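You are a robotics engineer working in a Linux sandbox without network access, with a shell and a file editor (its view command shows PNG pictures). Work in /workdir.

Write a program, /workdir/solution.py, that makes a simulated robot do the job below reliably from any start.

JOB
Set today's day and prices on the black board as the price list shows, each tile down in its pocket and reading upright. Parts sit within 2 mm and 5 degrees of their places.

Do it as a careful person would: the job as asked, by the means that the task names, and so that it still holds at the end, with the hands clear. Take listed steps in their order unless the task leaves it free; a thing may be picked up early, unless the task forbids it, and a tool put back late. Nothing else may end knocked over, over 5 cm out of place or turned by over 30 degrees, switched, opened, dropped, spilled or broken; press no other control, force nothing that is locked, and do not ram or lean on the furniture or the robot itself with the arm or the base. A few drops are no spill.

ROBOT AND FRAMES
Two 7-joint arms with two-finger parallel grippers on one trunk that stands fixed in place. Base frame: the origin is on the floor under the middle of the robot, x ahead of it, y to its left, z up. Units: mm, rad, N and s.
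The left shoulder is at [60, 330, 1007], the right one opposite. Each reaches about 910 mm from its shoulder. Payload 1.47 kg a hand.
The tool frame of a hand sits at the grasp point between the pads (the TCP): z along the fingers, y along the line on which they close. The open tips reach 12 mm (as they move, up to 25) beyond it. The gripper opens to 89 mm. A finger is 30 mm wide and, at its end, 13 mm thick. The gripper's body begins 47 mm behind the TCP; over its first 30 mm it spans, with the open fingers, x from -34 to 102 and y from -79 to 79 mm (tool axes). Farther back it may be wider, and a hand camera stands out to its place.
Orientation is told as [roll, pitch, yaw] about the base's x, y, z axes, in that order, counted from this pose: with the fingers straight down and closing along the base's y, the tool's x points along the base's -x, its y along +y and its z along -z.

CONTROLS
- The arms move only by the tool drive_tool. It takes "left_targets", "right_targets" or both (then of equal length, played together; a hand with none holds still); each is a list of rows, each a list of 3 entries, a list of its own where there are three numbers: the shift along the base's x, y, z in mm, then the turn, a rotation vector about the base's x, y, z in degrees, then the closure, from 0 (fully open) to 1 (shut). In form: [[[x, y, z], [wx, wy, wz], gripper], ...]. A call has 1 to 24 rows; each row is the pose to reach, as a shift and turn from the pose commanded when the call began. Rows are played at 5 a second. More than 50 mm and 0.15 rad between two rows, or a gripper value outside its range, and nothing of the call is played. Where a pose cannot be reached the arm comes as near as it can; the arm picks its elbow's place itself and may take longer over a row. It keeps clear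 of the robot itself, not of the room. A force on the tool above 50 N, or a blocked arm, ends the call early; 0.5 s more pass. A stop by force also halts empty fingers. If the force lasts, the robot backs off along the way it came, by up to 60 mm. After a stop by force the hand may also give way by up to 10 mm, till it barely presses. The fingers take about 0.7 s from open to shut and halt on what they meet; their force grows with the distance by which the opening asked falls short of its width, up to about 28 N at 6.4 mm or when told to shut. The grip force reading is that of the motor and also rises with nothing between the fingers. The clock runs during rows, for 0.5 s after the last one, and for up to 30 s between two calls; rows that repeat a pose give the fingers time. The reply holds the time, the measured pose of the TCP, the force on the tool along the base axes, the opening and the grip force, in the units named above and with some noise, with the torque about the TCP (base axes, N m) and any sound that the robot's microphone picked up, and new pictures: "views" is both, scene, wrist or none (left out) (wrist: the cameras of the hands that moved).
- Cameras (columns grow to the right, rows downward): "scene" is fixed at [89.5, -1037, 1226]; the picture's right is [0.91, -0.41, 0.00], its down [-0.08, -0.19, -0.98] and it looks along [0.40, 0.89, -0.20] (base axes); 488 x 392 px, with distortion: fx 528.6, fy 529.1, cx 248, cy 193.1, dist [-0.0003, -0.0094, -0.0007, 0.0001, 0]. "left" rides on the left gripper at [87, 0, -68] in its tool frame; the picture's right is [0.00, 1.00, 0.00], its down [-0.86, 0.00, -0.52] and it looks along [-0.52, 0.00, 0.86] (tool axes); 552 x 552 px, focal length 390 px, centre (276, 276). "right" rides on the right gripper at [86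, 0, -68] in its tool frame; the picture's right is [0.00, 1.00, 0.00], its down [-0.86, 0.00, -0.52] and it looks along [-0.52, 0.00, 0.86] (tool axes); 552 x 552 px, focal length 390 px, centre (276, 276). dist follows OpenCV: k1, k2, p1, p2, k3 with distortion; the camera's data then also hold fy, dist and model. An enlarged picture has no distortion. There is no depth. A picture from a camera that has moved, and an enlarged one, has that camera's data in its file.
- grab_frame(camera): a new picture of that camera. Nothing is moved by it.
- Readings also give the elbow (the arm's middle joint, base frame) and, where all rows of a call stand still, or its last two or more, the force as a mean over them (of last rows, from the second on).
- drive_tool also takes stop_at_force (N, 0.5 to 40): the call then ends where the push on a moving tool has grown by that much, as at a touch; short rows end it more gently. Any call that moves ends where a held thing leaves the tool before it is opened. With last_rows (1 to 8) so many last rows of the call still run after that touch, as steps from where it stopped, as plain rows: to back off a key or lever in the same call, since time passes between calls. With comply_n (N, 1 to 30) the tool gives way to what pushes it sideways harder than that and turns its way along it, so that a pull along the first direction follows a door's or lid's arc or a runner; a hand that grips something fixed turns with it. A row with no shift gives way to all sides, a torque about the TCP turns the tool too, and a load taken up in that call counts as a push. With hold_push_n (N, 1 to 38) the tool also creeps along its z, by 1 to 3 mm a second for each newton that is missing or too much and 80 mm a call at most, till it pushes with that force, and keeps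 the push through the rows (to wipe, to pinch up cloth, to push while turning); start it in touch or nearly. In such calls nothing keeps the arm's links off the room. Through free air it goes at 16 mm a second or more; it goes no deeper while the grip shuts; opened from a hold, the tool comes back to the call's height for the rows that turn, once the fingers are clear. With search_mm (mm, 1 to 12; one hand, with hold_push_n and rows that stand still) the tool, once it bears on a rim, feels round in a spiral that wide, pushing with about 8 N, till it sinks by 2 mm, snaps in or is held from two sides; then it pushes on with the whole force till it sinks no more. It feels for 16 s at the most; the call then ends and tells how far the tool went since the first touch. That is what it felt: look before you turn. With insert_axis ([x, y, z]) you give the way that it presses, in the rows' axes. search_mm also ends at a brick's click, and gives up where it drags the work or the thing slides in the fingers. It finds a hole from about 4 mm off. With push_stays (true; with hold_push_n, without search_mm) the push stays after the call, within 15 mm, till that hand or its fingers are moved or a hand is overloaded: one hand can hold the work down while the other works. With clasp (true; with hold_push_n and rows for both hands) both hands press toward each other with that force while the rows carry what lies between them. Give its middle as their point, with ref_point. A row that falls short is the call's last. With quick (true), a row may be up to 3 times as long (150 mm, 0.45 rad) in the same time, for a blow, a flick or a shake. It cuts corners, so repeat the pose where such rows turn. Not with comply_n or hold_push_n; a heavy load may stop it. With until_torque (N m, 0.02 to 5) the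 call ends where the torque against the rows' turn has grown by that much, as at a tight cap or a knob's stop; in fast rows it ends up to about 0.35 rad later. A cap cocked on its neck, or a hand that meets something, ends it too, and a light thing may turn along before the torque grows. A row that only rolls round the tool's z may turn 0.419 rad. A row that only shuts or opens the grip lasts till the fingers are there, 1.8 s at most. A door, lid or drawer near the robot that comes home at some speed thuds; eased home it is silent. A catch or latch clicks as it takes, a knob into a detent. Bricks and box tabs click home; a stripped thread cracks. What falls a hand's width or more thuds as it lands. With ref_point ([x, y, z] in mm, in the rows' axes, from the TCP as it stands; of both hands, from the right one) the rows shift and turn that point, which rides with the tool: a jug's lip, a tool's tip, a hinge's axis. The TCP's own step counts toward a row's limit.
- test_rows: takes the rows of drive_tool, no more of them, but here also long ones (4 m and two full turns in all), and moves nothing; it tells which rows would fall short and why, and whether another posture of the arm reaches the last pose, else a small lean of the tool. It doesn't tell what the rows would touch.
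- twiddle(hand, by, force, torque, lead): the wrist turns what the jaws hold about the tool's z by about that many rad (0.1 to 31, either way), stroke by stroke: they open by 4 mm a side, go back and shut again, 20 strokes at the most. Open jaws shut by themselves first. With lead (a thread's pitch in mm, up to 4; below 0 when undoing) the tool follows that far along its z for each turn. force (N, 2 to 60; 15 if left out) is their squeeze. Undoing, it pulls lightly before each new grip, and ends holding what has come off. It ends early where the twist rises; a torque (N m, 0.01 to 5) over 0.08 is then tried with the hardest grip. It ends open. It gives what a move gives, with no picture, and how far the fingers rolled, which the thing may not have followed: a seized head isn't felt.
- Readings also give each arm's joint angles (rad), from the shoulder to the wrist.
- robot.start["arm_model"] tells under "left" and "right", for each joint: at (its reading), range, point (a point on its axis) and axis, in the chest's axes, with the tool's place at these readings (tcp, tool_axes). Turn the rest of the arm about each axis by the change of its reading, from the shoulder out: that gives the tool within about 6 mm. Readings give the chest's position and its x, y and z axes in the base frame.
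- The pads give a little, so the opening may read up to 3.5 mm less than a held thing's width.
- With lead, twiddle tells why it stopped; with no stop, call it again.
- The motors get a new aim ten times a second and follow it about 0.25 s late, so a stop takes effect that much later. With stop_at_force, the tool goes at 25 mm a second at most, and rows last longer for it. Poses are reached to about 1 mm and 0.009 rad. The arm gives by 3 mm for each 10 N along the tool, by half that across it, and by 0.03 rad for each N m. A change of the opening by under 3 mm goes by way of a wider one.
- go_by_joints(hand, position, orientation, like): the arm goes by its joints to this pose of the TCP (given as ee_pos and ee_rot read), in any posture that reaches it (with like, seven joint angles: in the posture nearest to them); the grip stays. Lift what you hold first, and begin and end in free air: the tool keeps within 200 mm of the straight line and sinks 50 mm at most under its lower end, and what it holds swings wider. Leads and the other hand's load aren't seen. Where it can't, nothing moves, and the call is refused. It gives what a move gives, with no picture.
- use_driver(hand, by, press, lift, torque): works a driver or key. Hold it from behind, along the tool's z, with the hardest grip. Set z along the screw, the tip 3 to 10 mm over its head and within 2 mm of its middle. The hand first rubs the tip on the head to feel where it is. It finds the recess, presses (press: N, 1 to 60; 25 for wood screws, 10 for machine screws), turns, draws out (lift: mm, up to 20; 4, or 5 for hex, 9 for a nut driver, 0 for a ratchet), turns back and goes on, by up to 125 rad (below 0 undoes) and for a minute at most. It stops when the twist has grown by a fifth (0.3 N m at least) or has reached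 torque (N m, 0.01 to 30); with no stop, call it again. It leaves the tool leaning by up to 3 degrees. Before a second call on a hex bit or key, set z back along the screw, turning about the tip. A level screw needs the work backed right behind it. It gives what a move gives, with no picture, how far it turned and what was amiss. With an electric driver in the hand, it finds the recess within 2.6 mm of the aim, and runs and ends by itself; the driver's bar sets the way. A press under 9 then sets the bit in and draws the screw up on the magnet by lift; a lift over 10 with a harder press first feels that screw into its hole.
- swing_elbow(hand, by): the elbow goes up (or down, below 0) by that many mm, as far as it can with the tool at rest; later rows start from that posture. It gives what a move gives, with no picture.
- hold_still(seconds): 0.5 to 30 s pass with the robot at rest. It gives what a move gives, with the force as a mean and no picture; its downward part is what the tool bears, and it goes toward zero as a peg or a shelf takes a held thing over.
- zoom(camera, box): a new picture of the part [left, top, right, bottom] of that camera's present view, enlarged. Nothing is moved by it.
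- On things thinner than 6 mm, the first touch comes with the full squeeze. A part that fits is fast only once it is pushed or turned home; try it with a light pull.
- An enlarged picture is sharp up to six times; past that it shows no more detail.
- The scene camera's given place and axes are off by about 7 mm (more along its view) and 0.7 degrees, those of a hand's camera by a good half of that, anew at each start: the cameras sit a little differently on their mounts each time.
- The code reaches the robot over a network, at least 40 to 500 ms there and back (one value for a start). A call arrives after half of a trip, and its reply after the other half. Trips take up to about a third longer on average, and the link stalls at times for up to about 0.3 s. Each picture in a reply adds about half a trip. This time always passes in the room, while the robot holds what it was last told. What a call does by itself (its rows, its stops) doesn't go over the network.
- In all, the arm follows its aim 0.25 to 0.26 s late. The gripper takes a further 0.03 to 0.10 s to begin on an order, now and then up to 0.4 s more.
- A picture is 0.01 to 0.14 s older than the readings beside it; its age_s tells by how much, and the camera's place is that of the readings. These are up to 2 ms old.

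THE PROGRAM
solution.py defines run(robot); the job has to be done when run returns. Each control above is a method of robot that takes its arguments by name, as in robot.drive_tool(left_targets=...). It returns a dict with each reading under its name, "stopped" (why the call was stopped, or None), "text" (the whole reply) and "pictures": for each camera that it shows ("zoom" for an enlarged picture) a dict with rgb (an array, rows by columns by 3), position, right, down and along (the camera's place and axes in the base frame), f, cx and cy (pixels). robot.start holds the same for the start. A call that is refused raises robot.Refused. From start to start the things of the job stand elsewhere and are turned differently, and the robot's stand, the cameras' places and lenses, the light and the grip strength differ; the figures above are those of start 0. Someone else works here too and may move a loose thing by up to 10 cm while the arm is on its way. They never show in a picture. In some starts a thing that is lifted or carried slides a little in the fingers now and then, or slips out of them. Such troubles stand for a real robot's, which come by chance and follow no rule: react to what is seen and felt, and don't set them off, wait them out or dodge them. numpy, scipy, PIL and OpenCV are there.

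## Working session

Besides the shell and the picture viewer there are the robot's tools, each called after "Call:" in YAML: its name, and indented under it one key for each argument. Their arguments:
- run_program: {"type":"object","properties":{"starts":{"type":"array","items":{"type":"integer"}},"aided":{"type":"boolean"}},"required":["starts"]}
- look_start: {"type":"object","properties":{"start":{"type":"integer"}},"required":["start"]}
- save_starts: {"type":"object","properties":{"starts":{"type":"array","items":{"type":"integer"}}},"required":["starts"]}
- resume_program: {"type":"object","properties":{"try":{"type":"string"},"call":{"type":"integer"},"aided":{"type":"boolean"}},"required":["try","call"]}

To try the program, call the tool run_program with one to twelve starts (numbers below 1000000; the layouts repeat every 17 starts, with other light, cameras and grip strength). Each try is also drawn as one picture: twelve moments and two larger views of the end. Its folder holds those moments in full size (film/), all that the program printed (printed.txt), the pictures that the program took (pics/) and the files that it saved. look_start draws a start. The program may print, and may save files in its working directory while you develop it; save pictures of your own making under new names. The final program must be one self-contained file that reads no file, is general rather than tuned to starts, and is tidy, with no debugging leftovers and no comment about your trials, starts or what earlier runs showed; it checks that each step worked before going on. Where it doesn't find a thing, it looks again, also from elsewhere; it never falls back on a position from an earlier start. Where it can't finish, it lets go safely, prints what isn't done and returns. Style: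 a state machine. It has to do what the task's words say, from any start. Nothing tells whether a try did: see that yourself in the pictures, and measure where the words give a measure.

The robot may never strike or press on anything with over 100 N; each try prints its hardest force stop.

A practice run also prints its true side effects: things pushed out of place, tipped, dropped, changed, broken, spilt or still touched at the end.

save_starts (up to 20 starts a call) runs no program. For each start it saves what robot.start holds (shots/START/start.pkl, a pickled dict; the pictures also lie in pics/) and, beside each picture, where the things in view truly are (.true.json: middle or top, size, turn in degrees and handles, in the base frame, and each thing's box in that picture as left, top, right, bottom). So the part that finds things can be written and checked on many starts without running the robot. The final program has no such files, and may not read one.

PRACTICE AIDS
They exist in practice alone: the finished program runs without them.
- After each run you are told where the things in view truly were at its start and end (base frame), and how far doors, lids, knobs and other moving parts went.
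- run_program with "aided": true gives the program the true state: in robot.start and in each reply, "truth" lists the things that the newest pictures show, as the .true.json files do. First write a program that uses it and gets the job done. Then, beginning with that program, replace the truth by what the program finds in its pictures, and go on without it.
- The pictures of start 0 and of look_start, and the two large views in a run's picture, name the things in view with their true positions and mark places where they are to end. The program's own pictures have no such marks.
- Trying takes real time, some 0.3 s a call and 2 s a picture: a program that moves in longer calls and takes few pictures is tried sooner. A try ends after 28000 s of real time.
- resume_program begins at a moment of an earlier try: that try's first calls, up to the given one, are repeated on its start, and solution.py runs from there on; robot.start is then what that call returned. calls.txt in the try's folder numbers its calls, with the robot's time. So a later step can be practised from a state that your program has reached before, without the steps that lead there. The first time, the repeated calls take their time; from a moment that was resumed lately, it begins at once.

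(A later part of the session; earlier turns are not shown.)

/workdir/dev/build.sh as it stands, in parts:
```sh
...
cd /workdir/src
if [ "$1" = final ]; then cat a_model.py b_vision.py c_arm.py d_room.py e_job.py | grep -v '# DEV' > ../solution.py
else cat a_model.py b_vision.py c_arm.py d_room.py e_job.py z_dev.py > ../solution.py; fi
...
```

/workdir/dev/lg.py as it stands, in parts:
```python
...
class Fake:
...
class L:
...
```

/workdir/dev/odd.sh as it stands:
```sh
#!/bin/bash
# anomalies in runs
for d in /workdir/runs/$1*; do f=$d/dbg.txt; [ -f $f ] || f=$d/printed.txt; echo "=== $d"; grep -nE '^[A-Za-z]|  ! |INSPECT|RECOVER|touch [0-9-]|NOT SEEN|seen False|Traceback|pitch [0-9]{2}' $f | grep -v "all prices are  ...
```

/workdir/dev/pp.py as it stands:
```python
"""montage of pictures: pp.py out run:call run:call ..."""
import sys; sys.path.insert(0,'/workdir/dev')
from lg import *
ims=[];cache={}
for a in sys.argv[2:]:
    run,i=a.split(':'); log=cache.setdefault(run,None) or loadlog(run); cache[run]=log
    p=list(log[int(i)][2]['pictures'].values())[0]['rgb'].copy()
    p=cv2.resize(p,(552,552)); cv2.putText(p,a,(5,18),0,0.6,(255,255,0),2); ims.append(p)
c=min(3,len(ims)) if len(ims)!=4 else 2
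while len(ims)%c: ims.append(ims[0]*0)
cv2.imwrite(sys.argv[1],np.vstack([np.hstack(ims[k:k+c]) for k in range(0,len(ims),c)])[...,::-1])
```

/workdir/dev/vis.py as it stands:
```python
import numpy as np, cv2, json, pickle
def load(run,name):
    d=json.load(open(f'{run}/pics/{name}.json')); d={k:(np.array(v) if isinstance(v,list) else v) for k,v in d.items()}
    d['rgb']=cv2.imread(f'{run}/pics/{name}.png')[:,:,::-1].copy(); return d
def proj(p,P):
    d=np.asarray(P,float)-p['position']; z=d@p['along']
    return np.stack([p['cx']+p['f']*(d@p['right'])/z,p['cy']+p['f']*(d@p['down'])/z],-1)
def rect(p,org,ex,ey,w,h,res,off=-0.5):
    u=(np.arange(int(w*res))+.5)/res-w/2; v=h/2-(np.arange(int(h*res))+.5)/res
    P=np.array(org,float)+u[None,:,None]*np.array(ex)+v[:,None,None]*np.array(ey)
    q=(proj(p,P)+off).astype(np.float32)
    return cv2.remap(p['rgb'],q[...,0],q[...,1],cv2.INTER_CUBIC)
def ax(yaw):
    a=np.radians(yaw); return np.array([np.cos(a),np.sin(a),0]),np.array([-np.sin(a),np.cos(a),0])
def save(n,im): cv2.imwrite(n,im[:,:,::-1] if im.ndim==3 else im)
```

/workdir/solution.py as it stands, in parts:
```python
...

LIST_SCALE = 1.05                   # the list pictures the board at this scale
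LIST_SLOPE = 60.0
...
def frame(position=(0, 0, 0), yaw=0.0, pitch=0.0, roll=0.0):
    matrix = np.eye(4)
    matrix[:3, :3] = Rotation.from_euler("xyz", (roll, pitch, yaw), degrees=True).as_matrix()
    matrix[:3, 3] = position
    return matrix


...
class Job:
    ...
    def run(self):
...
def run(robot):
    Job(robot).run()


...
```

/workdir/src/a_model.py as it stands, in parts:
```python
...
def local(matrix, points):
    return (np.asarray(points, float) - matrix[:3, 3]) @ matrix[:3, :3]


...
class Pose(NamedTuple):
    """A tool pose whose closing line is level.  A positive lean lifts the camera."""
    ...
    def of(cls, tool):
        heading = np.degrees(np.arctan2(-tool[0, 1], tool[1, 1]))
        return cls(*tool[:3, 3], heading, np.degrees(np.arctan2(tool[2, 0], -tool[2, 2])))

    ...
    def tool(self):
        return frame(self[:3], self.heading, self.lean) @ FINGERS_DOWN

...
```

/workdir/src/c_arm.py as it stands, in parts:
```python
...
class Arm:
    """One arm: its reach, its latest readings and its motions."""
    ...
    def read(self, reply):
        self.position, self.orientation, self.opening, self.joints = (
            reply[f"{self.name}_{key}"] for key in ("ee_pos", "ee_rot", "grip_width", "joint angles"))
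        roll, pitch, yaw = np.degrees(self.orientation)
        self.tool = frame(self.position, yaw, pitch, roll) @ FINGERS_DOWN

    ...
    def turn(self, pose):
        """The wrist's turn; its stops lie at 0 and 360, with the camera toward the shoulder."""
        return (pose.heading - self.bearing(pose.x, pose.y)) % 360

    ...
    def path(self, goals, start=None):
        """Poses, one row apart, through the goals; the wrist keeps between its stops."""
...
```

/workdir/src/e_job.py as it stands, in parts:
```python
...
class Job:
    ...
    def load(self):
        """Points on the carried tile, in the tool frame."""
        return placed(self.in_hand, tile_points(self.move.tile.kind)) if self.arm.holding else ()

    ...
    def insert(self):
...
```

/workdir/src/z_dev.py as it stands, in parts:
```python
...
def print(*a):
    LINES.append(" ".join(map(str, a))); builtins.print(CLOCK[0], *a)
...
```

Call:
run_program:
  starts: [11,12,13,14,15,16]
  aided: true

```text
start 11: the program ran to its end; ended at 462 s after 204 calls; force stops 0; side effects: none; picture: runs/012_start11/film.png
truly, at the start (base frame, mm): black price board middle [671.0, 31.0, 849.0], turned -95.0 degrees; tuesday tile middle [703.0, 410.0, 853.0], turned -74.0 degrees; number one tile middle [602.0, 508.0, 849.0], turned 173.0 degrees; number four tile middle [757.0, -251.0, 853.0], turned -65.0 degrees; number five tile middle [690.0, -244.0, 853.0], turned -120.0 degrees; number two tile middle [792.0, 409.0, 853.0], turned 36.0 degrees; number three tile middle [648.0, -500.0, 849.0], turned 130.0 degrees; number seven tile middle [690.0, 279.0, 853.0], turned 82.0 degrees; number two tile middle [852.0, -285.0, 849.0], turned -21.0 degrees; number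 five tile middle [684.0, 513.0, 849.0], turned -178.0 degrees; number four tile middle [537.0, -201.0, 849.0], turned -160.0 degrees; number eight tile middle [615.0, 251.0, 853.0], turned -6.0 degrees; friday tile middle [620.0, -297.0, 853.0], turned -79.0 degrees
truly, at the end (base frame, mm): black price board middle [671.0, 31.0, 849.0], turned -95.0 degrees; tuesday tile middle [751.0, -53.0, 861.0], turned -95.0 degrees; number one tile middle [701.0, 31.0, 861.0], turned -95.0 degrees; number four tile middle [696.0, -16.0, 861.0], turned -95.0 degrees; number five tile middle [585.0, -6.0, 861.0], turned -95.0 degrees; number two tile middle [590.0, 41.0, 861.0], turned -95.0 degrees; number three tile middle [641.0, -11.0, 861.0], turned -95.0 degrees; number seven tile middle [638.0, -58.0, 861.0], turned -95.0 degrees; number two tile middle [645.0, 36.0, 861.0], turned -95.0 degrees; number five tile middle [692.0, -62.0, 861.0], turned -95.0 degrees; number four tile middle [581.0, -54.0, 861.0], turned -95.0 degrees; friday tile middle [619.0, -296.0, 853.0], turned -79.0 degrees; number eight tile middle [615.0, 251.0, 853.0], turned -6.0 degrees; green parts tray middle [692.0, 325.0, 846.0], turned -90.0 degrees; grey parts tray middle [692.0, -294.0, 846.0], turned -90.0 degrees
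204 The day and all prices are set.

start 12: the program ran to its end; ended at 575 s after 204 calls; force stops 0; side effects: none; picture: runs/012_start12/film.png
truly, at the start (base frame, mm): black price board middle [624.0, 87.0, 849.0], turned -90.0 degrees; tuesday tile middle [697.0, 447.0, 853.0], turned -17.0 degrees; number one tile middle [490.0, 370.0, 849.0], turned -21.0 degrees; number four tile middle [824.0, -305.0, 849.0], turned 124.0 degrees; number five tile middle [488.0, -357.0, 849.0], turned 159.0 degrees; number two tile middle [818.0, 346.0, 849.0], turned -115.0 degrees; number three tile middle [562.0, -170.0, 853.0], turned 54.0 degrees; number seven tile middle [632.0, 528.0, 849.0], turned 96.0 degrees; number two tile middle [709.0, -243.0, 853.0], turned 36.0 degrees; number five tile middle [625.0, 339.0, 853.0], turned -79.0 degrees; number four tile middle [653.0, -400.0, 849.0], turned -9.0 degrees; friday tile middle [570.0, -247.0, 853.0], turned -79.0 degrees; number six tile middle [640.0, -291.0, 853.0], turned -80.0 degrees; grey parts tray middle [642.0, -245.0, 846.0], turned -90.0 degrees; number eight tile middle [565.0, 301.0, 853.0], turned -6.0 degrees
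truly, at the end (base frame, mm): black price board middle [624.0, 87.0, 849.0], turned -90.0 degrees; tuesday tile middle [711.0, 9.0, 861.0], turned -90.0 degrees; number one tile middle [653.0, 90.0, 861.0], turned -90.0 degrees; number four tile middle [655.0, 42.0, 861.0], turned -90.0 degrees; number five tile middle [654.0, -5.0, 861.0], turned -90.0 degrees; number two tile middle [597.0, 88.0, 861.0], turned -90.0 degrees; number three tile middle [598.0, 42.0, 861.0], turned -90.0 degrees; number seven tile middle [598.0, -5.0, 861.0], turned -90.0 degrees; number two tile middle [541.0, 88.0, 861.0], turned -90.0 degrees; number five tile middle [542.0, 41.0, 861.0], turned -90.0 degrees; number four tile middle [543.0, -6.0, 861.0], turned -89.0 degrees; number eight tile middle [565.0, 301.0, 853.0], turned -6.0 degrees; green parts tray middle [642.0, 375.0, 846.0], turned -90.0 degrees; friday tile middle [570.0, -247.0, 853.0], turned -79.0 degrees; number six tile middle [640.0, -291.0, 853.0], turned -80.0 degrees; number zero tile middle [717.0, 333.0, 853.0], turned -75.0 degrees
204 The day and all prices are set.

start 13: the program ran to its end; ended at 483 s after 200 calls; force stops 0; side effects: none; picture: runs/012_start13/film.png
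truly, at the start (base frame, mm): black price board middle [628.0, 174.0, 849.0], turned -90.0 degrees; tuesday tile middle [684.0, 570.0, 853.0], turned 18.0 degrees; number one tile middle [559.0, 492.0, 853.0], turned 106.0 degrees; number four tile middle [712.0, -217.0, 853.0], turned -159.0 degrees; number five tile middle [567.0, -73.0, 853.0], turned -99.0 degrees; number two tile middle [737.0, 379.0, 853.0], turned 66.0 degrees; number three tile middle [707.0, -143.0, 853.0], turned 62.0 degrees; number seven tile middle [631.0, 650.0, 849.0], turned -149.0 degrees; number two tile middle [788.0, -143.0, 849.0], turned -2.0 degrees; number five tile middle [567.0, 547.0, 853.0], turned -82.0 degrees; number four tile middle [693.0, -357.0, 849.0], turned 85.0 degrees; friday tile middle [570.0, -147.0, 853.0], turned -79.0 degrees; number six tile middle [640.0, -191.0, 853.0], turned -80.0 degrees; grey parts tray middle [642.0, -145.0, 846.0], turned -90.0 degrees; number eight tile middle [565.0, 401.0, 853.0], turned -6.0 degrees
truly, at the end (base frame, mm): black price board middle [628.0, 173.0, 849.0], turned -91.0 degrees; tuesday tile middle [714.0, 94.0, 861.0], turned -91.0 degrees; number one tile middle [657.0, 175.0, 861.0], turned -90.0 degrees; number four tile middle [657.0, 128.0, 861.0], turned -91.0 degrees; number five tile middle [657.0, 81.0, 861.0], turned -91.0 degrees; number two tile middle [602.0, 175.0, 861.0], turned -90.0 degrees; number three tile middle [601.0, 128.0, 861.0], turned -91.0 degrees; number seven tile middle [601.0, 81.0, 861.0], turned -91.0 degrees; number two tile middle [546.0, 176.0, 861.0], turned -91.0 degrees; number five tile middle [545.0, 129.0, 861.0], turned -91.0 degrees; number four tile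 middle [546.0, 82.0, 861.0], turned -91.0 degrees; number eight tile middle [565.0, 401.0, 853.0], turned -6.0 degrees; green parts tray middle [642.0, 475.0, 846.0], turned -90.0 degrees; number zero tile middle [717.0, 433.0, 853.0], turned -75.0 degrees; number six tile middle [640.0, -191.0, 853.0], turned -80.0 degrees; friday tile middle [570.0, -147.0, 853.0], turned -79.0 degrees
200 The day and all prices are set.

start 14: the program ran to its end; ended at 457 s after 206 calls; force stops 0; side effects: price tile20 is still touched; picture: runs/012_start14/film.png
truly, at the start (base frame, mm): black price board middle [593.0, 39.0, 849.0], turned -90.0 degrees; tuesday tile middle [552.0, 486.0, 849.0], turned -83.0 degrees; number one tile middle [543.0, 382.0, 853.0], turned 58.0 degrees; number four tile middle [746.0, -368.0, 853.0], turned 92.0 degrees; number five tile middle [488.0, -173.0, 849.0], turned -153.0 degrees; number two tile middle [802.0, 312.0, 849.0], turned -10.0 degrees; number three tile middle [702.0, -218.0, 853.0], turned 89.0 degrees; number seven tile middle [491.0, 276.0, 849.0], turned -179.0 degrees; number two tile middle [829.0, -293.0, 849.0], turned 162.0 degrees; number five tile middle [670.0, 470.0, 849.0], turned 88.0 degrees; number four tile middle [697.0, -300.0, 853.0], turned 177.0 degrees; number eight tile middle [565.0, 251.0, 853.0], turned -6.0 degrees; friday tile middle [570.0, -297.0, 853.0], turned -79.0 degrees; green parts tray middle [642.0, 325.0, 846.0], turned -90.0 degrees
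truly, at the end (base frame, mm): black price board middle [592.0, 38.0, 849.0], turned -90.0 degrees; tuesday tile middle [680.0, -40.0, 861.0], turned -90.0 degrees; number one tile middle [623.0, 40.0, 861.0], turned -90.0 degrees; number four tile middle [511.0, -54.0, 861.0], turned -90.0 degrees; number five tile middle [623.0, -54.0, 861.0], turned -90.0 degrees; number two tile middle [511.0, 40.0, 861.0], turned -90.0 degrees; number three tile middle [566.0, -7.0, 861.0], turned -90.0 degrees; number seven tile middle [491.0, 276.0, 849.0], turned -179.0 degrees; number two tile middle [411.0, -492.0, 1053.0], turned 6.0 degrees; number five tile middle [670.0, 470.0, 849.0], turned 88.0 degrees; number four tile middle [623.0, -7.0, 861.0], turned -90.0 degrees; friday tile middle [570.0, -297.0, 853.0], turned -79.0 degrees; number six tile middle [640.0, -341.0, 853.0], turned -80.0 degrees; number eight tile middle [565.0, 251.0, 853.0], turned -6.0 degrees; green parts tray middle [642.0, 325.0, 846.0], turned -90.0 degrees; grey parts tray middle [642.0, -295.0, 846.0], turned -90.0 degrees
180 CARRY: the right hand did not get to [509. 142. 917. 145.  45.]
181 CARRY: the right hand did not get to [598. 141. 917. 160.  45.]
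182 CARRY: the right hand did not get to [598. 141. 917. 160.  45.]
183 CARRY: the right hand did not get to [598. 141. 917. 160.  45.]
184 CARRY: the right hand did not get to [598. 141. 917. 160.  45.]
185 CARRY: the right hand did not get to [598. 141. 917. 160.  45.]
186 CARRY: the right hand did not get to [598. 141. 917. 160.  45.]
187 CARRY: the right hand did not get to [598. 141. 917. 160.  45.]
188 CARRY: the right hand did not get to [598. 141. 917. 160.  45.]
189 CARRY: the right hand did not get to [598. 141. 917. 160.  45.]
190 CARRY: the right hand did not get to [598. 141. 917. 160.  45.]
191 CARRY: the right hand did not get to [598. 141. 917. 160.  45.]
192 CARRY: the right hand did not get to [598. 141. 917. 160.  45.]
193 CARRY: the right hand did not get to [598. 141. 917. 160.  45.]
194 CARRY: the right hand did not get to [598. 141. 917. 160.  45.]
195 CARRY: the right hand did not get to [598. 141. 917. 160.  45.]
196 CARRY: the right hand did not get to [598. 141. 917. 160.  45.]
197 CARRY: the right hand did not get to [598. 141. 917. 160.  45.]
198 CARRY: the right hand did not get to [598. 141. 917. 160.  45.]
199 CARRY: the right hand did not get to [598. 141. 917. 160.  45.]
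200 CARRY: the right hand did not get to [598. 111. 917. 160.  45.]
201 CARRY: the right hand did not get to [598. 111. 917. 160.  45.]
202 CARRY: the right hand did not get to [598. 111. 917. 160.  45.]
203 CARRY: the right hand did not get to [598. 111. 917. 160.  45.]
204 CARRY: the right hand did not get to [598. 111. 917. 160.  45.]
204 Giving up: RECOVER was tried too often.
206 Not done: [4, 6, 8]

start 15: the program ran to its end; ended at 529 s after 215 calls; force stops 0; side effects: none; picture: runs/012_start15/film.png
truly, at the start (base frame, mm): black price board middle [676.0, 81.0, 849.0], turned -85.0 degrees; tuesday tile middle [679.0, 428.0, 853.0], turned 103.0 degrees; number one tile middle [667.0, 576.0, 849.0], turned 164.0 degrees; number four tile middle [856.0, -322.0, 849.0], turned 85.0 degrees; number five tile middle [617.0, -173.0, 853.0], turned -99.0 degrees; number two tile middle [752.0, 522.0, 849.0], turned 0.0 degrees; number three tile middle [682.0, -344.0, 853.0], turned -167.0 degrees; number seven tile middle [690.0, 329.0, 853.0], turned 82.0 degrees; number two tile middle [775.0, -313.0, 853.0], turned -64.0 degrees; number five tile middle [576.0, 543.0, 849.0], turned 129.0 degrees; number four tile middle [695.0, -462.0, 849.0], turned 95.0 degrees; number eight tile middle [615.0, 301.0, 853.0], turned -6.0 degrees
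truly, at the end (base frame, mm): black price board middle [676.0, 81.0, 849.0], turned -84.0 degrees; tuesday tile middle [769.0, 11.0, 861.0], turned -84.0 degrees; number one tile middle [705.0, 85.0, 861.0], turned -84.0 degrees; number four tile middle [710.0, 38.0, 861.0], turned -85.0 degrees; number five tile middle [714.0, -8.0, 861.0], turned -85.0 degrees; number two tile middle [650.0, 80.0, 861.0], turned -85.0 degrees; number three tile middle [654.0, 33.0, 861.0], turned -85.0 degrees; number seven tile middle [660.0, -14.0, 861.0], turned -84.0 degrees; number two tile middle [594.0, 75.0, 861.0], turned -85.0 degrees; number five tile middle [599.0, 27.0, 861.0], turned -84.0 degrees; number four tile middle [603.0, -19.0, 861.0], turned -85.0 degrees; number eight tile middle [615.0, 301.0, 853.0], turned -6.0 degrees; green parts tray middle [692.0, 375.0, 846.0], turned -90.0 degrees; friday tile middle [620.0, -247.0, 853.0], turned -79.0 degrees; number six tile middle [690.0, -291.0, 853.0], turned -80.0 degrees; grey parts tray middle [692.0, -245.0, 846.0], turned -90.0 degrees
215 The day and all prices are set.

start 16: the program ran to its end; ended at 492 s after 200 calls; force stops 0; side effects: none; picture: runs/012_start16/film.png
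truly, at the start (base frame, mm): black price board middle [611.0, 35.0, 849.0], turned -86.0 degrees; tuesday tile middle [490.0, 351.0, 849.0], turned 90.0 degrees; number one tile middle [674.0, 531.0, 849.0], turned -74.0 degrees; number four tile middle [730.0, -373.0, 853.0], turned 97.0 degrees; number five tile middle [550.0, -148.0, 849.0], turned 95.0 degrees; number two tile middle [814.0, 415.0, 849.0], turned 46.0 degrees; number three tile middle [486.0, -152.0, 849.0], turned -167.0 degrees; number seven tile middle [626.0, 251.0, 853.0], turned -77.0 degrees; number two tile middle [741.0, -235.0, 853.0], turned 89.0 degrees; number five tile middle [583.0, 350.0, 853.0], turned 129.0 degrees; number four tile middle [644.0, -285.0, 853.0], turned 159.0 degrees; number eight tile middle [565.0, 251.0, 853.0], turned -6.0 degrees; friday tile middle [570.0, -297.0, 853.0], turned -79.0 degrees; grey parts tray middle [642.0, -295.0, 846.0], turned -90.0 degrees; number six tile middle [640.0, -341.0, 853.0], turned -80.0 degrees; green parts tray middle [642.0, 325.0, 846.0], turned -90.0 degrees
truly, at the end (base frame, mm): black price board middle [610.0, 34.0, 849.0], turned -86.0 degrees; tuesday tile middle [702.0, -37.0, 861.0], turned -86.0 degrees; number one tile middle [639.0, 39.0, 861.0], turned -87.0 degrees; number four tile middle [535.0, -64.0, 861.0], turned -86.0 degrees; number five tile middle [647.0, -55.0, 861.0], turned -86.0 degrees; number two tile middle [584.0, 35.0, 861.0], turned -86.0 degrees; number three tile middle [586.0, -12.0, 861.0], turned -86.0 degrees; number seven tile middle [590.0, -59.0, 861.0], turned -86.0 degrees; number two tile middle [528.0, 31.0, 861.0], turned -86.0 degrees; number five tile middle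 [532.0, -16.0, 861.0], turned -86.0 degrees; number four tile middle [643.0, -8.0, 861.0], turned -86.0 degrees; friday tile middle [570.0, -297.0, 853.0], turned -79.0 degrees; number six tile middle [640.0, -341.0, 853.0], turned -80.0 degrees; number eight tile middle [565.0, 251.0, 853.0], turned -6.0 degrees; green parts tray middle [642.0, 325.0, 846.0], turned -90.0 degrees; grey parts tray middle [642.0, -295.0, 846.0], turned -90.0 degrees
200 The day and all prices are set.
```

```bash
cd /workdir; dev/odd.sh 012 8; cat > /tmp/q6.py <<'EOF'
import sys,glob,pickle; sys.path.insert(0,'/workdir/dev')
from lg import *
for d in sorted(glob.glob('/workdir/runs/01[0-2]_*')):
    log=pickle.load(open(d+'/log.pkl','rb')); arms={n:Arm(Fake(log),n) for n in('left','right')}
    last=None
    for i,(n,kw,r) in enumerate(log):
        if n=='drive_tool':
            h='left' if 'left_targets' in kw else 'right'; a=arms[h]; a.read(r); p=Pose.of(a.tool)
            if a.joints[5]<0.25 or abs(a.joints[4])>1.3:
                s=f"{d[-11:]} {h[0]} dist {np.hypot(p.x-60,p.y-a.shoulder[1]):.0f} turn {a.turn(p):.0f} lean {p.lean:.0f}"
                if last is None or abs(a.turn(p)-last)>8: print(s,i,np.round(a.joints,1))
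                last=a.turn(p)
            else: last=None
EOF
python3 /tmp/q6.py
```

```text
=== /workdir/runs/012_start11
=== /workdir/runs/012_start12
104:[115 t327 cpu47] INSPECT
=== /workdir/runs/012_start13
=== /workdir/runs/012_start14
89:[95 t238 cpu37] RECOVER
165:      ! 180 drive_tool ['right hand out of reach, approached as far as the arm can: row 4 (row 4: the arm is stretched; short by 4.0 mm and 0.035 rad)']
166:CARRY: the right hand did not get to [509. 142. 917. 145.  45.]
167:[180 t431 cpu56] RECOVER
169:      ! 181 drive_tool ['right hand out of reach, approached as far as the arm can: row 1 (row 1: the arm is stretched; short by 9.0 mm and 0.0 rad)']
170:CARRY: the right hand did not get to [598. 141. 917. 160.  45.]
171:[181 t432 cpu56] RECOVER
173:      ! 182 drive_tool ['right hand out of reach, approached as far as the arm can: row 1 (row 1: the arm is stretched; short by 8.0 mm and 0.0 rad)']
=== /workdir/runs/012_start15
173:[192 t472 cpu48] in hand NOT SEEN
=== /workdir/runs/012_start16
/010_start1 r dist 592 turn 180 lean 40 9 [ 1.1  0.1 -0.7  2.3  0.4  0.1 -0.3]
/010_start1 l dist 669 turn 180 lean 40 23 [ 0.8  0.3 -0.2  2.   0.2  0.2 -0.2]
/010_start2 r dist 624 turn 180 lean 40 9 [ 1.1  0.2 -0.5  2.1  0.5  0.1 -0.4]
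/010_start2 l dist 552 turn 180 lean 40 21 [ 0.6 -0.  -0.2  2.4 -0.   0.   0. ]
/010_start2 r dist 815 turn 203 lean 50 152 [-0.3  1.   0.5  1.3  0.2  0.2 -0.8]
/010_start2 r dist 553 turn 123 lean 50 155 [ 0.3  0.8  0.8  1.6  1.6 -1.4 -1. ]
/010_start2 r dist 568 turn 98 lean 50 156 [ 0.7  1.3  0.4  0.5  1.9 -1.7 -1.2]
/010_start2 r dist 748 turn 173 lean 45 200 [-0.1  1.1  0.7  0.7  2.2 -0.8 -2.5]
/010_start2 r dist 578 turn 151 lean 45 205 [ 0.7  0.4  0.2  1.9  1.9 -0.7 -1.3]
/010_start2 r dist 389 turn 151 lean 0 228 [-0.7  0.2  0.3  1.4  3.1 -1.5 -2.6]
/010_start3 r dist 564 turn 180 lean 40 9 [ 1.1  0.  -0.5  2.4  0.1  0.  -0.1]
/010_start3 l dist 572 turn 180 lean 40 22 [ 0.4  0.   0.1  2.4 -0.1  0.   0. ]
/010_start4 l dist 594 turn 180 lean 40 9 [ 0.6  0.1 -0.2  2.3  0.2  0.  -0.2]
011_start10 l dist 626 turn 180 lean 40 9 [ 0.7  0.2 -0.3  2.1  0.3  0.1 -0.2]
011_start10 r dist 661 turn 180 lean 40 22 [ 0.8  0.3 -0.3  2.   0.4  0.1 -0.3]
/011_start5 r dist 566 turn 180 lean 40 9 [ 1.1  0.  -0.6  2.4  0.1  0.  -0.1]
/011_start5 l dist 640 turn 180 lean 40 22 [ 0.6  0.3  0.   2.1  0.   0.1 -0. ]
/011_start5 l dist 583 turn 187 lean 30 147 [ 0.3  0.3 -0.2  2.2 -0.1  0.1  0.2]
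/011_start5 l dist 733 turn 156 lean 50 174 [-0.5  0.7  0.7  1.7  0.3  0.1 -0.9]
/011_start6 l dist 516 turn 180 lean 40 9 [ 0.5 -0.1 -0.1  2.6 -0.1 -0.   0. ]
/011_start6 r dist 613 turn 180 lean 40 21 [ 0.8  0.2 -0.1  2.2  0.2  0.  -0.1]
/011_start6 r dist 689 turn 186 lean 45 169 [ 0.9  0.5  0.   1.9  0.9  0.  -0.9]
/011_start6 l dist 739 turn 172 lean 40 192 [-0.1  0.6 -0.   1.6  0.4  0.2 -0.5]
/011_start7 r dist 598 turn 180 lean 40 9 [ 1.1  0.2 -0.6  2.2  0.5  0.1 -0.4]
/011_start7 l dist 639 turn 180 lean 40 22 [ 0.6  0.3 -0.1  2.1  0.1  0.1 -0.1]
/011_start8 r dist 590 turn 180 lean 40 11 [ 1.3  0.2 -0.7  2.3  0.6  0.1 -0.5]
/011_start8 l dist 594 turn 180 lean 40 25 [ 0.5  0.1  0.   2.3  0.   0.  -0. ]
/011_start8 l dist 754 turn 185 lean 40 174 [-0.2  0.6  0.   1.6 -0.3  0.2  0.3]
/011_start8 l dist 507 turn 201 lean 76 181 [ 1.   0.1 -0.4  2.6 -2.4  0.9  2.9]
/011_start9 l dist 524 turn 180 lean 40 10 [ 0.1 -0.1  0.1  2.5  0.1 -0.  -0.1]
/011_start9 r dist 705 turn 180 lean 40 21 [ 0.5  0.5  0.3  1.8 -0.5  0.2  0.3]
012_start11 r dist 625 turn 180 lean 40 9 [ 1.1  0.2 -0.6  2.1  0.6  0.1 -0.4]
012_start11 l dist 635 turn 180 lean 40 22 [ 0.6  0.2 -0.1  2.1  0.1  0.1 -0.1]
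012_start11 l dist 648 turn 189 lean 30 159 [ 0.3  0.5 -0.4  2.   0.2  0.2  0. ]
012_start12 l dist 573 turn 180 lean 40 9 [ 0.7  0.1 -0.3  2.4  0.1  0.  -0.1]
012_start12 r dist 623 turn 180 lean 40 21 [ 0.8  0.2 -0.2  2.2  0.3  0.1 -0.2]
012_start13 l dist 545 turn 180 lean 40 9 [ 0.8 -0.  -0.4  2.5 -0.  -0.  -0. ]
012_start13 r dist 666 turn 180 lean 40 21 [ 0.9  0.3 -0.2  2.   0.3  0.1 -0.2]
012_start14 r dist 570 turn 180 lean 40 9 [ 1.2  0.1 -0.6  2.4  0.3  0.  -0.3]
012_start14 l dist 575 turn 180 lean 40 22 [ 0.5  0.1  0.   2.4 -0.   0.   0. ]
012_start14 r dist 605 turn 146 lean 45 179 [ 1.3  0.6 -0.3  1.6  2.4 -0.6 -1.7]
012_start14 r dist 631 turn 119 lean 45 180 [ 1.1  1.2 -0.2  0.5  2.6 -1.3 -1.7]
012_start14 r dist 391 turn 121 lean -0 206 [-0.7  0.2  0.3  1.4  3.1 -1.5 -2.1]
012_start15 l dist 626 turn 180 lean 40 10 [ 1.1  0.2 -0.6  2.1  0.6  0.1 -0.4]
012_start15 r dist 661 turn 180 lean 40 23 [ 0.   0.4  0.5  2.  -0.6  0.2  0.4]
012_start16 r dist 587 turn 180 lean 40 9 [ 1.2  0.2 -0.6  2.3  0.6  0.1 -0.5]
012_start16 l dist 603 turn 180 lean 40 22 [ 0.6  0.2 -0.   2.2  0.1  0.  -0.1]
```

```bash
cd /workdir; sed -n '80,112p' runs/012_start14/dbg.txt | cut -c1-200; sed -n '166,180p' runs/012_start15/dbg.txt | cut -c1-200;  python3 dev/pp.py /tmp/a.png 012_start14:91 012_start14:95 012_start14:97 012_start15:192 2>&1 | tail -1
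```

```text
[87 t221 cpu37] INSERT
[88 t225 cpu37] lowered touched True underside 1.2 off [-0.34 -0.12]
[89 t228 cpu37] searched underside -4.9 off [-0.34  0.08]
[90 t230 cpu37] CARRY
[92 t231 cpu37] in hand misfit 0.076 change [0.34 0.82 0.12] pitch 0.1
[92 t231 cpu37] board share 0.78 n 71 shift [ 0.64 -1.32]
[92 t231 cpu37] INSERT
[93 t234 cpu37] lowered touched True underside 1.3 off [-0.4   1.11]
[94 t237 cpu37] searched underside -4.8 off [-1.    0.71]
[95 t238 cpu37] RECOVER
[95 t238 cpu37] CARRY
[97 t240 cpu37] in hand misfit 0.037 change [-1.26  0.77  0.57] pitch 1.4
[97 t240 cpu37] SET_DOWN
[98 t244 cpu37] set down touched True underside 1.1
[98 t244 cpu37] RELEASE
[101 t247 cpu38] released seen True (0.6 2.3 0.0 y-0.0 t0.0) misfit 0.007
[101 t247 cpu38] PLAN
[101 t247 cpu41] try right a0 lean 0 depth 8.5 slack 12.0 tile 3 (561.5 108.6 877.0 y-74.6 t0.0) -> pocket 3 (624.9 -52.9 870.0 y-89.5 t0.0) routes 1 1
[102 t247 cpu41] APPROACH
[104 t252 cpu41] close (561.5 108.6 877.0 y-74.6 t0.0) misfit 0.004 was (561.5 108.6 877.0 y-74.6 t0.0)
[104 t252 cpu41] GRASP
[107 t260 cpu41] CARRY
[109 t262 cpu42] in hand misfit 0.083 change [ 1.75  0.76 -1.25] pitch 0.2
[109 t262 cpu42] board share 0.74 n 61 shift [ 0.53 -1.64]
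[109 t262 cpu42] INSERT
[110 t266 cpu42] lowered touched True underside 1.0 off [0.83 0.63]
[111 t268 cpu42] searched underside -5.7 off [0.03 0.23]
[111 t268 cpu42] RELEASE
[114 t271 cpu42] released seen True (1.0 0.5 0.0 y-0.5 t0.0) misfit 0.004
[114 t271 cpu42] PLAN
[114 t271 cpu44] try right a90 lean 15 depth 8.5 slack 12.0 tile 2 (746.8 -368.0 862.0 y91.5 t0.0) -> pocket 9 (512.9 -53.8 870.0 y-89.5 t0.0) routes 1 1
[115 t271 cpu44] APPROACH
[117 t278 cpu44] close (746.8 -368.0 862.0 y91.5 t0.0) misfit 0.004 was (746.8 -368.0 862.0 y91.5 t0.0)
[183 t452 cpu47] untwist [0.257, -0.384, -0.578, 2.037, -0.209, 1.429, 0.553] low 225 high 425
[184 t454 cpu47]      to [-0.41, -0.309, -0.037, 2.04, -0.01, 1.407, 0.368]
[184 t454 cpu47] try right a90 lean 40 depth 13.0 slack 12.0 tile 2 (856.0 -322.4 857.7 y85.1 t0.0) -> pocket None (587.9 172.0 876.7 y110.4 t0.0) routes 1 1
[185 t454 cpu47] APPROACH
[187 t458 cpu47] close (856.1 -322.5 857.7 y85.2 t0.0) misfit 0.011 was (856.0 -322.4 857.7 y85.1 t0.0)
[187 t458 cpu47] GRASP
[190 t467 cpu47] CARRY
[192 t472 cpu48] in hand NOT SEEN
[192 t472 cpu48] SET_DOWN
[193 t476 cpu48] set down touched True underside 3.3
[193 t476 cpu48] RELEASE
[196 t479 cpu48] released seen True (-1.7 1.6 0.0 y-0.3 t0.0) misfit 0.024
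[196 t479 cpu48] PLAN
[197 t485 cpu48] try left a270 lean 10 depth 8.5 slack 12.0 tile 2 (587.0 169.9 876.7 y110.1 t0.0) -> pocket 2 (710.6 38.1 869.7 y-84.6 t0.0) routes 1 1
[198 t485 cpu48] APPROACH
IndexError: list index out of range
```

```bash
cd /workdir; sed -n '60,82p' runs/012_start14/dbg.txt | cut -c1-200; python3 - <<'EOF'
import sys; sys.path.insert(0,'/workdir/dev')
from lg import *
l=L('012_start14')
for i in range(76,116):
    n,kw,r=l.log[i]
    t=[(x['name'],x['centre'],x['yaw'],x['tilt']) for x in r.get('truth',[]) if 'board' in x['name'] or 'five' in x['name']]
    if 'right_ee_pos' in r: print(i,n,r['right_ee_pos'],r['right_ee_rot'],r['right_ft_force'],r['right_grip_width'],(r['stopped'] or '')[:70], [x for x in r['text'].split('\n') if 'since' in x])
    else: print(i,n,t)
EOF
python3 dev/pp.py /tmp/a.png 012_start14:87 012_start14:92 012_start14:109 012_start15:192 2>&1 | tail -1
```

```text
[69 t167 cpu31] board share 0.98 n 114 shift [-0.19  0.31]
[69 t167 cpu31] INSERT
[70 t170 cpu31] lowered touched True underside 0.6 off [1.55 0.29]
[71 t175 cpu31] searched underside -6.2 off [-1.05  0.49]
[71 t175 cpu31] RELEASE
[74 t178 cpu31] released seen True (0.7 -0.3 0.0 y0.3 t0.0) misfit 0.003
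[74 t178 cpu31] PLAN
[74 t178 cpu36] try right a0 lean 10 depth 8.5 slack 12.0 tile 3 (488.5 -173.4 858.0 y-152.3 t0.0) -> pocket 3 (624.9 -52.9 870.0 y-89.5 t0.0) routes 1 1
[75 t178 cpu36] APPROACH
[77 t186 cpu36] close (488.9 -173.5 858.0 y-152.4 t0.0) misfit 0.013 was (488.5 -173.4 858.0 y-152.3 t0.0)
[77 t186 cpu36] GRASP
[80 t195 cpu36] CARRY
[82 t198 cpu37] in hand misfit 0.068 change [ 0.87  0.84 -1.85] pitch 1.7
[82 t198 cpu37] board share 0.90 n 83 shift [-0.14  0.23]
[82 t198 cpu37] INSERT
[83 t202 cpu37] lowered touched True underside -4.6 off [-0.34  1.05]
[84 t219 cpu37] searched underside -4.7 off [-3.04  1.25]
[85 t220 cpu37] CARRY
[87 t221 cpu37] in hand misfit 0.080 change [-0.36  0.7  -0.14] pitch 0.1
[87 t221 cpu37] board share 0.74 n 66 shift [ 0.83 -1.49]
[87 t221 cpu37] INSERT
[88 t225 cpu37] lowered touched True underside 1.2 off [-0.34 -0.12]
[89 t228 cpu37] searched underside -4.9 off [-0.34  0.08]
76 drive_tool [486.5, -174.8, 926.8] [-0.004, 0.176, -2.663] [-0.4, 0.5, 0.3] 51.8  []
77 grab_frame [('black price board', [593.0, 39.0, 849.0], -90.0, 0), ('number five tile', [488.0, -173.0, 849.0], -153.0, 0), ('number five tile', [670.0, 470.0, 849.0], 88.0, 0)]
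78 drive_tool [486.9, -173.7, 875.1] [-0.002, 0.175, -2.66] [0.4, -0.3, -0.6] 51.8  []
79 drive_tool [487.1, -174.7, 876.2] [-0.002, 0.175, -2.662] [0.1, -0.5, 0.4] 40.3  []
80 drive_tool [487.6, -173.4, 919.1] [-0.002, 0.177, -2.662] [-0.1, -0.2, 1.1] 40.3  []
81 drive_tool [625.6, -55.7, 918.9] [0.004, 0.173, -1.562] [0.3, 1.4, -0.3] 40.3  []
82 grab_frame [('black price board', [593.0, 39.0, 849.0], -90.0, 0), ('number five tile', [626.0, -54.0, 892.0], -89.0, 0), ('number five tile', [670.0, 470.0, 849.0], 88.0, 0)]
83 drive_tool [624.8, -53.9, 888.7] [0.0, 0.147, -1.566] [-2.2, 0.6, 1.1] 40.3 stopped in row 15 (right hand): the force on the tool changed by as mu []
84 drive_tool [622.1, -53.7, 888.6] [0.0, 0.142, -1.571] [-1.9, -9.4, 6.5] 40.1  ['the right tool went since the first touch: [-2.8, 0.2, 0.0]']
85 drive_tool [618.5, -46.1, 912.3] [-0.002, 0.152, -1.56] [-0.9, -0.4, 0.4] 40.1  []
86 drive_tool [625.6, -54.1, 918.6] [-0.005, 0.141, -1.56] [-0.1, -0.1, -0.6] 40.1  []
87 grab_frame [('black price board', [592.0, 38.0, 849.0], -90.0, 0), ('number five tile', [625.0, -53.0, 892.0], -89.0, 2), ('number five tile', [670.0, 470.0, 849.0], 88.0, 0)]
88 drive_tool [623.1, -55.7, 894.4] [0.002, 0.145, -1.567] [0.3, 0.3, 1.7] 40.1 stopped in row 10 (right hand): the force on the tool changed by as mu []
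89 drive_tool [623.1, -55.5, 888.3] [-0.002, 0.159, -1.572] [-0.8, 1.2, 0.4] 40.1 stopped in row 3 (right hand): it sank and bears again, or is held fro ['the right tool went since the first touch: [-0.2, 0.3, -6.0]']
90 drive_tool [622.4, -56.4, 917.3] [-0.002, 0.159, -1.572] [0.7, 0.4, 0.7] 40.1  []
91 drive_tool [623.4, -55.2, 917.1] [0.002, 0.15, -1.562] [0.2, -0.1, -0.2] 40.1  []
92 grab_frame [('black price board', [592.0, 38.0, 849.0], -90.0, 0), ('number five tile', [623.0, -54.0, 890.0], -89.0, 1), ('number five tile', [670.0, 470.0, 849.0], 88.0, 0)]
93 drive_tool [623.2, -54.6, 894.6] [-0.002, 0.143, -1.563] [0.3, -0.3, 0.8] 40.1 stopped in row 10 (right hand): the force on the tool changed by as mu []
94 drive_tool [622.6, -55.0, 888.5] [0.004, 0.155, -1.562] [0.5, -0.8, 0.4] 40.1 stopped in row 3 (right hand): it sank and bears again, or is held fro ['the right tool went since the first touch: [-0.8, -0.3, -5.9]']
95 drive_tool [623.1, -54.9, 918.0] [-0.002, 0.154, -1.562] [-0.1, 0.1, -0.3] 40.1  []
96 drive_tool [557.1, 108.2, 915.8] [0.002, 0.147, -1.301] [0.0, 0.2, -0.1] 40.1  []
97 grab_frame [('black price board', [592.0, 38.0, 849.0], -90.0, 0), ('number five tile', [557.0, 109.0, 889.0], -74.0, 1), ('number five tile', [670.0, 470.0, 849.0], 88.0, 0)]
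98 drive_tool [561.3, 107.4, 895.1] [0.0, 0.171, -1.302] [-0.6, -0.3, 1.0] 40.1 stopped in row 12 (right hand): the force on the tool changed by as mu []
99 drive_tool [561.4, 107.4, 895.1] [0.0, 0.171, -1.302] [-0.2, -0.4, 0.6] 50.2  []
100 drive_tool [561.4, 107.3, 946.0] [0.002, 0.171, -1.302] [-0.3, 0.3, 0.8] 50.2  []
101 grab_frame [('black price board', [592.0, 38.0, 849.0], -90.0, 0), ('number five tile', [561.0, 109.0, 868.0], -75.0, 0), ('number five tile', [670.0, 470.0, 849.0], 88.0, 0)]
102 test_rows [('black price board', [592.0, 38.0, 849.0], -90.0, 0), ('number five tile', [561.0, 109.0, 868.0], -75.0, 0), ('number five tile', [670.0, 470.0, 849.0], 88.0, 0)]
103 drive_tool [560.2, 107.0, 943.3] [0.0, -0.004, -1.304] [-0.8, 0.1, -1.3] 51.8  []
104 grab_frame [('black price board', [592.0, 38.0, 849.0], -90.0, 0), ('number five tile', [561.0, 109.0, 868.0], -75.0, 0), ('number five tile', [670.0, 470.0, 849.0], 88.0, 0)]
105 drive_tool [560.9, 108.7, 892.0] [0.0, -0.004, -1.304] [0.3, 0.1, 0.0] 51.8  []
106 drive_tool [560.9, 108.7, 892.2] [0.0, -0.004, -1.304] [0.5, -0.9, 0.8] 40.1  []
107 drive_tool [560.6, 109.3, 916.5] [-0.002, -0.004, -1.304] [0.7, 0.2, -0.1] 40.1  []
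108 drive_tool [625.3, -54.5, 918.1] [0.003, -0.002, -1.56] [-0.8, -0.3, -0.3] 40.1  []
109 grab_frame [('black price board', [592.0, 38.0, 849.0], -90.0, 0), ('number five tile', [625.0, -54.0, 894.0], -89.0, 0), ('number five tile', [670.0, 470.0, 849.0], 88.0, 0)]
110 drive_tool [624.1, -54.2, 892.0] [-0.005, -0.007, -1.56] [-0.3, -1.2, 0.8] 40.1 stopped in row 10 (right hand): the force on the tool changed by as mu []
111 drive_tool [623.3, -54.6, 885.2] [-0.002, 0.002, -1.572] [-0.2, 1.2, 0.7] 40.1 stopped in row 3 (right hand): it sank and bears again, or is held fro ['the right tool went since the first touch: [-0.9, -0.4, -6.5]']
112 drive_tool [623.3, -54.6, 885.2] [-0.002, 0.002, -1.572] [0.3, -0.4, 0.3] 44.1  []
113 drive_tool [622.9, -53.9, 934.9] [-0.002, 0.002, -1.572] [-0.7, 0.0, -0.8] 44.1  []
114 grab_frame [('black price board', [592.0, 38.0, 849.0], -90.0, 0), ('number five tile', [623.0, -54.0, 861.0], -90.0, 0), ('number five tile', [670.0, 470.0, 849.0], 88.0, 0)]
115 test_rows [('black price board', [592.0, 38.0, 849.0], -90.0, 0), ('number five tile', [623.0, -54.0, 861.0], -90.0, 0), ('number five tile', [670.0, 470.0, 849.0], 88.0, 0)]
```

```bash
cd /workdir; cat > dev/slip.py <<'EOF'
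"""true in-hand shift per carry, and moves of things, from aided logs"""
import sys,glob,pickle,re; sys.path.insert(0,'/workdir/dev')
from lg import *
for d in sorted(sum((glob.glob(f'/workdir/runs/{a}*') for a in sys.argv[1:]),[])):
    log=pickle.load(open(d+'/log.pkl','rb')); arms={n:Arm(Fake(log),n) for n in('left','right')}
    out=[]; last=None; held=None
    for i,(n,kw,r) in enumerate(log):
        for h,a in arms.items():
            if h+'_ee_pos' in r: a.read(r)
        if n=='drive_tool':
            h='left' if 'left_targets' in kw else 'right'; a=arms[h]
            c=kw[h+'_targets'][-1][2]
            if c==1 and held is None and a.opening>20 and last:
                t=min(last,key=lambda x:np.linalg.norm(np.array(x['centre'])-a.tool[:3,3]))
                held=(h,local(a.tool,t['centre']),t['name'],a.opening)
            if c<1: held=None
        if n=='grab_frame' and 'truth' in r:
            last=r['truth']
            if held:
                a=arms[held[0]]; t=min(last,key=lambda x:np.linalg.norm(np.array(x['centre'])-a.tool[:3,3]))
                dd=local(a.tool,t['centre'])-held[1]
                if np.linalg.norm(dd)>2.2 or t['tilt']>3: out.append(f"{i}:{dd.round(1).tolist()} tilt{t['tilt']} w{a.opening-held[3]:.1f}")
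    print(d[14:],out)
EOF
python3 dev/slip.py 009 010 011 012; python3 -c "
import cv2; print(cv2.__version__, hasattr(cv2,'SIFT_create'))"; python3 - <<'EOF'
import sys; sys.path.insert(0,'/workdir/dev')
from lg import *
l=L('012_start14')
print(l.log[84][2]['text'][-500:]); print(l.log[85][1]); print(l.log[85][2]['text'][-300:])
EOF
```

```text
009_start0 ['141:[-0.4, -2.1, 0.7] tilt0 w0.0']
010_start1 []
010_start2 ['90:[-0.6, 0.1, 4.3] tilt0 w-0.1', '127:[0.1, -0.2, 2.8] tilt2 w0.0', '140:[-0.9, -1.1, 5.9] tilt3 w0.0']
010_start3 []
010_start4 ['69:[-0.5, -2.1, 0.6] tilt0 w0.0', '122:[-0.9, 2.0, -0.2] tilt0 w-0.1', '173:[-1.2, -0.8, 2.5] tilt1 w0.0', '210:[0.4, 2.7, -0.5] tilt0 w0.0']
011_start10 ['130:[-0.5, 0.1, 2.3] tilt3 w0.0', '144:[1.2, -1.2, 2.0] tilt1 w0.0', '172:[-1.1, -2.2, 1.8] tilt3 w0.0']
011_start5 ['194:[0.8, 3.2, -0.1] tilt0 w0.0']
011_start6 ['80:[0.5, 0.3, 2.4] tilt1 w0.0']
011_start7 ['53:[0.3, 1.3, 3.2] tilt1 w0.0', '145:[-0.1, -0.5, 2.4] tilt1 w0.0']
011_start8 []
011_start9 []
012_start11 []
012_start12 []
012_start13 []
012_start14 []
012_start15 ['59:[-0.7, -0.0, 3.6] tilt0 w0.0', '192:[-2.1, 1.1, 2.1] tilt2 w0.0']
012_start16 ['96:[0.3, -2.6, 0.1] tilt0 w0.0', '123:[-0.2, -0.6, 3.8] tilt1 w0.0']
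4.12.0 True
ght_ft_force: [-1.9, -9.4, 6.5]
right_mean force: [-0.52, -0.04, 5.4]
right_torque: [-0.17, 0.05, -0.01]
right_grip_width: 40.1
right_grasp_force: 20.5
right_joint angles: [0.421, 0.557, -0.005, 1.522, 0.155, 1.011, -1.236]
right_elbow: [240.7, -247.3, 1227.4]
right joints allow a turn about the tool's z of: [4.712, -2.269]
the right tool went since the first touch: [-2.8, 0.2, 0.0]
chest position: [-0.2, -0.1, 1007.0]
chest axes: [[1.0, 0.0, 0.0002], [0.0, 1.0, 0.0002], [-0.0002, -0.0002, 1.0]]
{'right_targets': [[[0.0, 0.0, 6.3791047498780244], [4.957719059624967e-07, -0.00015040073570916446, 8.420554948599917e-15], 1.0], [[0.0, 0.0, 22.326866624573086], [4.957719059624967e-07, -0.00015040073570916446, 8.420554948599917e-15], 1.0], [[0.0, 0.0, 28.70597137445111], [4.957719059624967e-07, -0.00015040073570916446, 8.420554948599917e-15], 1.0]]}
ght_grasp_force: 20.7
right_joint angles: [0.421, 0.532, 0.005, 1.492, 0.157, 1.063, -1.229]
right_elbow: [237.3, -251.5, 1234.0]
right joints allow a turn about the tool's z of: [4.538, -2.269]
chest position: [0.0, 0.2, 1007.0]
chest axes: [[1.0, 0.0, 0.0], [0.0, 1.0, -0.0001], [0.0, 0.0001, 1.0]]
```

```bash
cd /workdir; cat > dev/capture.py <<'EOF'
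"""replay a logged run through the solution it ran with; save the job's state at each picture"""
import sys,glob,pickle,os,io,contextlib
import numpy as np, cv2
def go(d):
    log=pickle.load(open(d+'/log.pkl','rb'))
    for _,_,r in log:
        for p in r.get('pictures',{}).values(): p['rgb']=cv2.imdecode(p['rgb'],cv2.IMREAD_UNCHANGED)
    g={}; exec(compile(open(d+'/solution.py').read(),'s','exec'),g)
    states={}
    class R:
        class Refused(Exception): pass
        start=log[0][2]; i=0
        def __getattr__(s,name):
            def call(**kw):
                if log[s.i+1][0]!=name: raise s.Refused('replay')
                s.i+=1
                if name in('grab_frame','zoom'):
                    room=job.room; w=room.wanted
                    T=lambda t:dict(frame=t.frame.copy(),day=t.kind.size[0]>50,face=w.index(t.face) if t.face else None,misfit=t.misfit,grain=t.grain)
                    f=sys._getframe(); names=[]
                    while f: names.append(f.f_code.co_name); f=f.f_back
                    m=job.move
                    states[s.i]=dict(stack=names[1:6],board=room.board,sheet=room.sheet,trays=list(room.trays),tiles=[T(t) for t in room.tiles],
                        mounts=[a.mount.copy() for a in job.arms],holding=job.arm.holding,in_hand=job.in_hand,
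                        move=m and dict(tile=T(m.tile),grip=(m.grip.arm.name,*m.grip[2:]),goal=m.goal,pocket=m.pocket))
                return log[s.i][2]
            return call
    r=R(); job=g['Job'](r)
    with contextlib.redirect_stdout(io.StringIO()):
        try: job.run()
        except Exception as e: print('ERR',e,file=sys.stderr)
    pickle.dump(states,open(d+'/states.pkl','wb')); print(d,r.i,len(log)-1,flush=True)
for d in sorted(sum((glob.glob(f'/workdir/runs/{a}*') for a in sys.argv[1:]),[])):
    if not os.path.exists(d+'/states.pkl'): go(d)
EOF
export OMP_NUM_THREADS=1 OPENBLAS_NUM_THREADS=1
(python3 dev/capture.py 009 010 012_start11 012_start12 012_start13 > /tmp/c1.txt 2>&1 &  python3 dev/capture.py 011 012_start14 012_start15 012_start16 > /tmp/c2.txt 2>&1; wait); cat /tmp/c1.txt /tmp/c2.txt
```

```text
/workdir/runs/009_start0 215 215
/workdir/runs/010_start1 195 195
/workdir/runs/010_start2 228 228
/workdir/runs/010_start3 201 201
/workdir/runs/010_start4 235 235
/workdir/runs/012_start11 204 204
/workdir/runs/012_start12 204 204
/workdir/runs/012_start13 200 200
/workdir/runs/011_start10 193 193
/workdir/runs/011_start5 204 204
/workdir/runs/011_start6 222 222
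/workdir/runs/011_start7 187 187
/workdir/runs/011_start8 203 203
/workdir/runs/011_start9 196 196
/workdir/runs/012_start14 206 206
/workdir/runs/012_start15 215 215
/workdir/runs/012_start16 200 200
```

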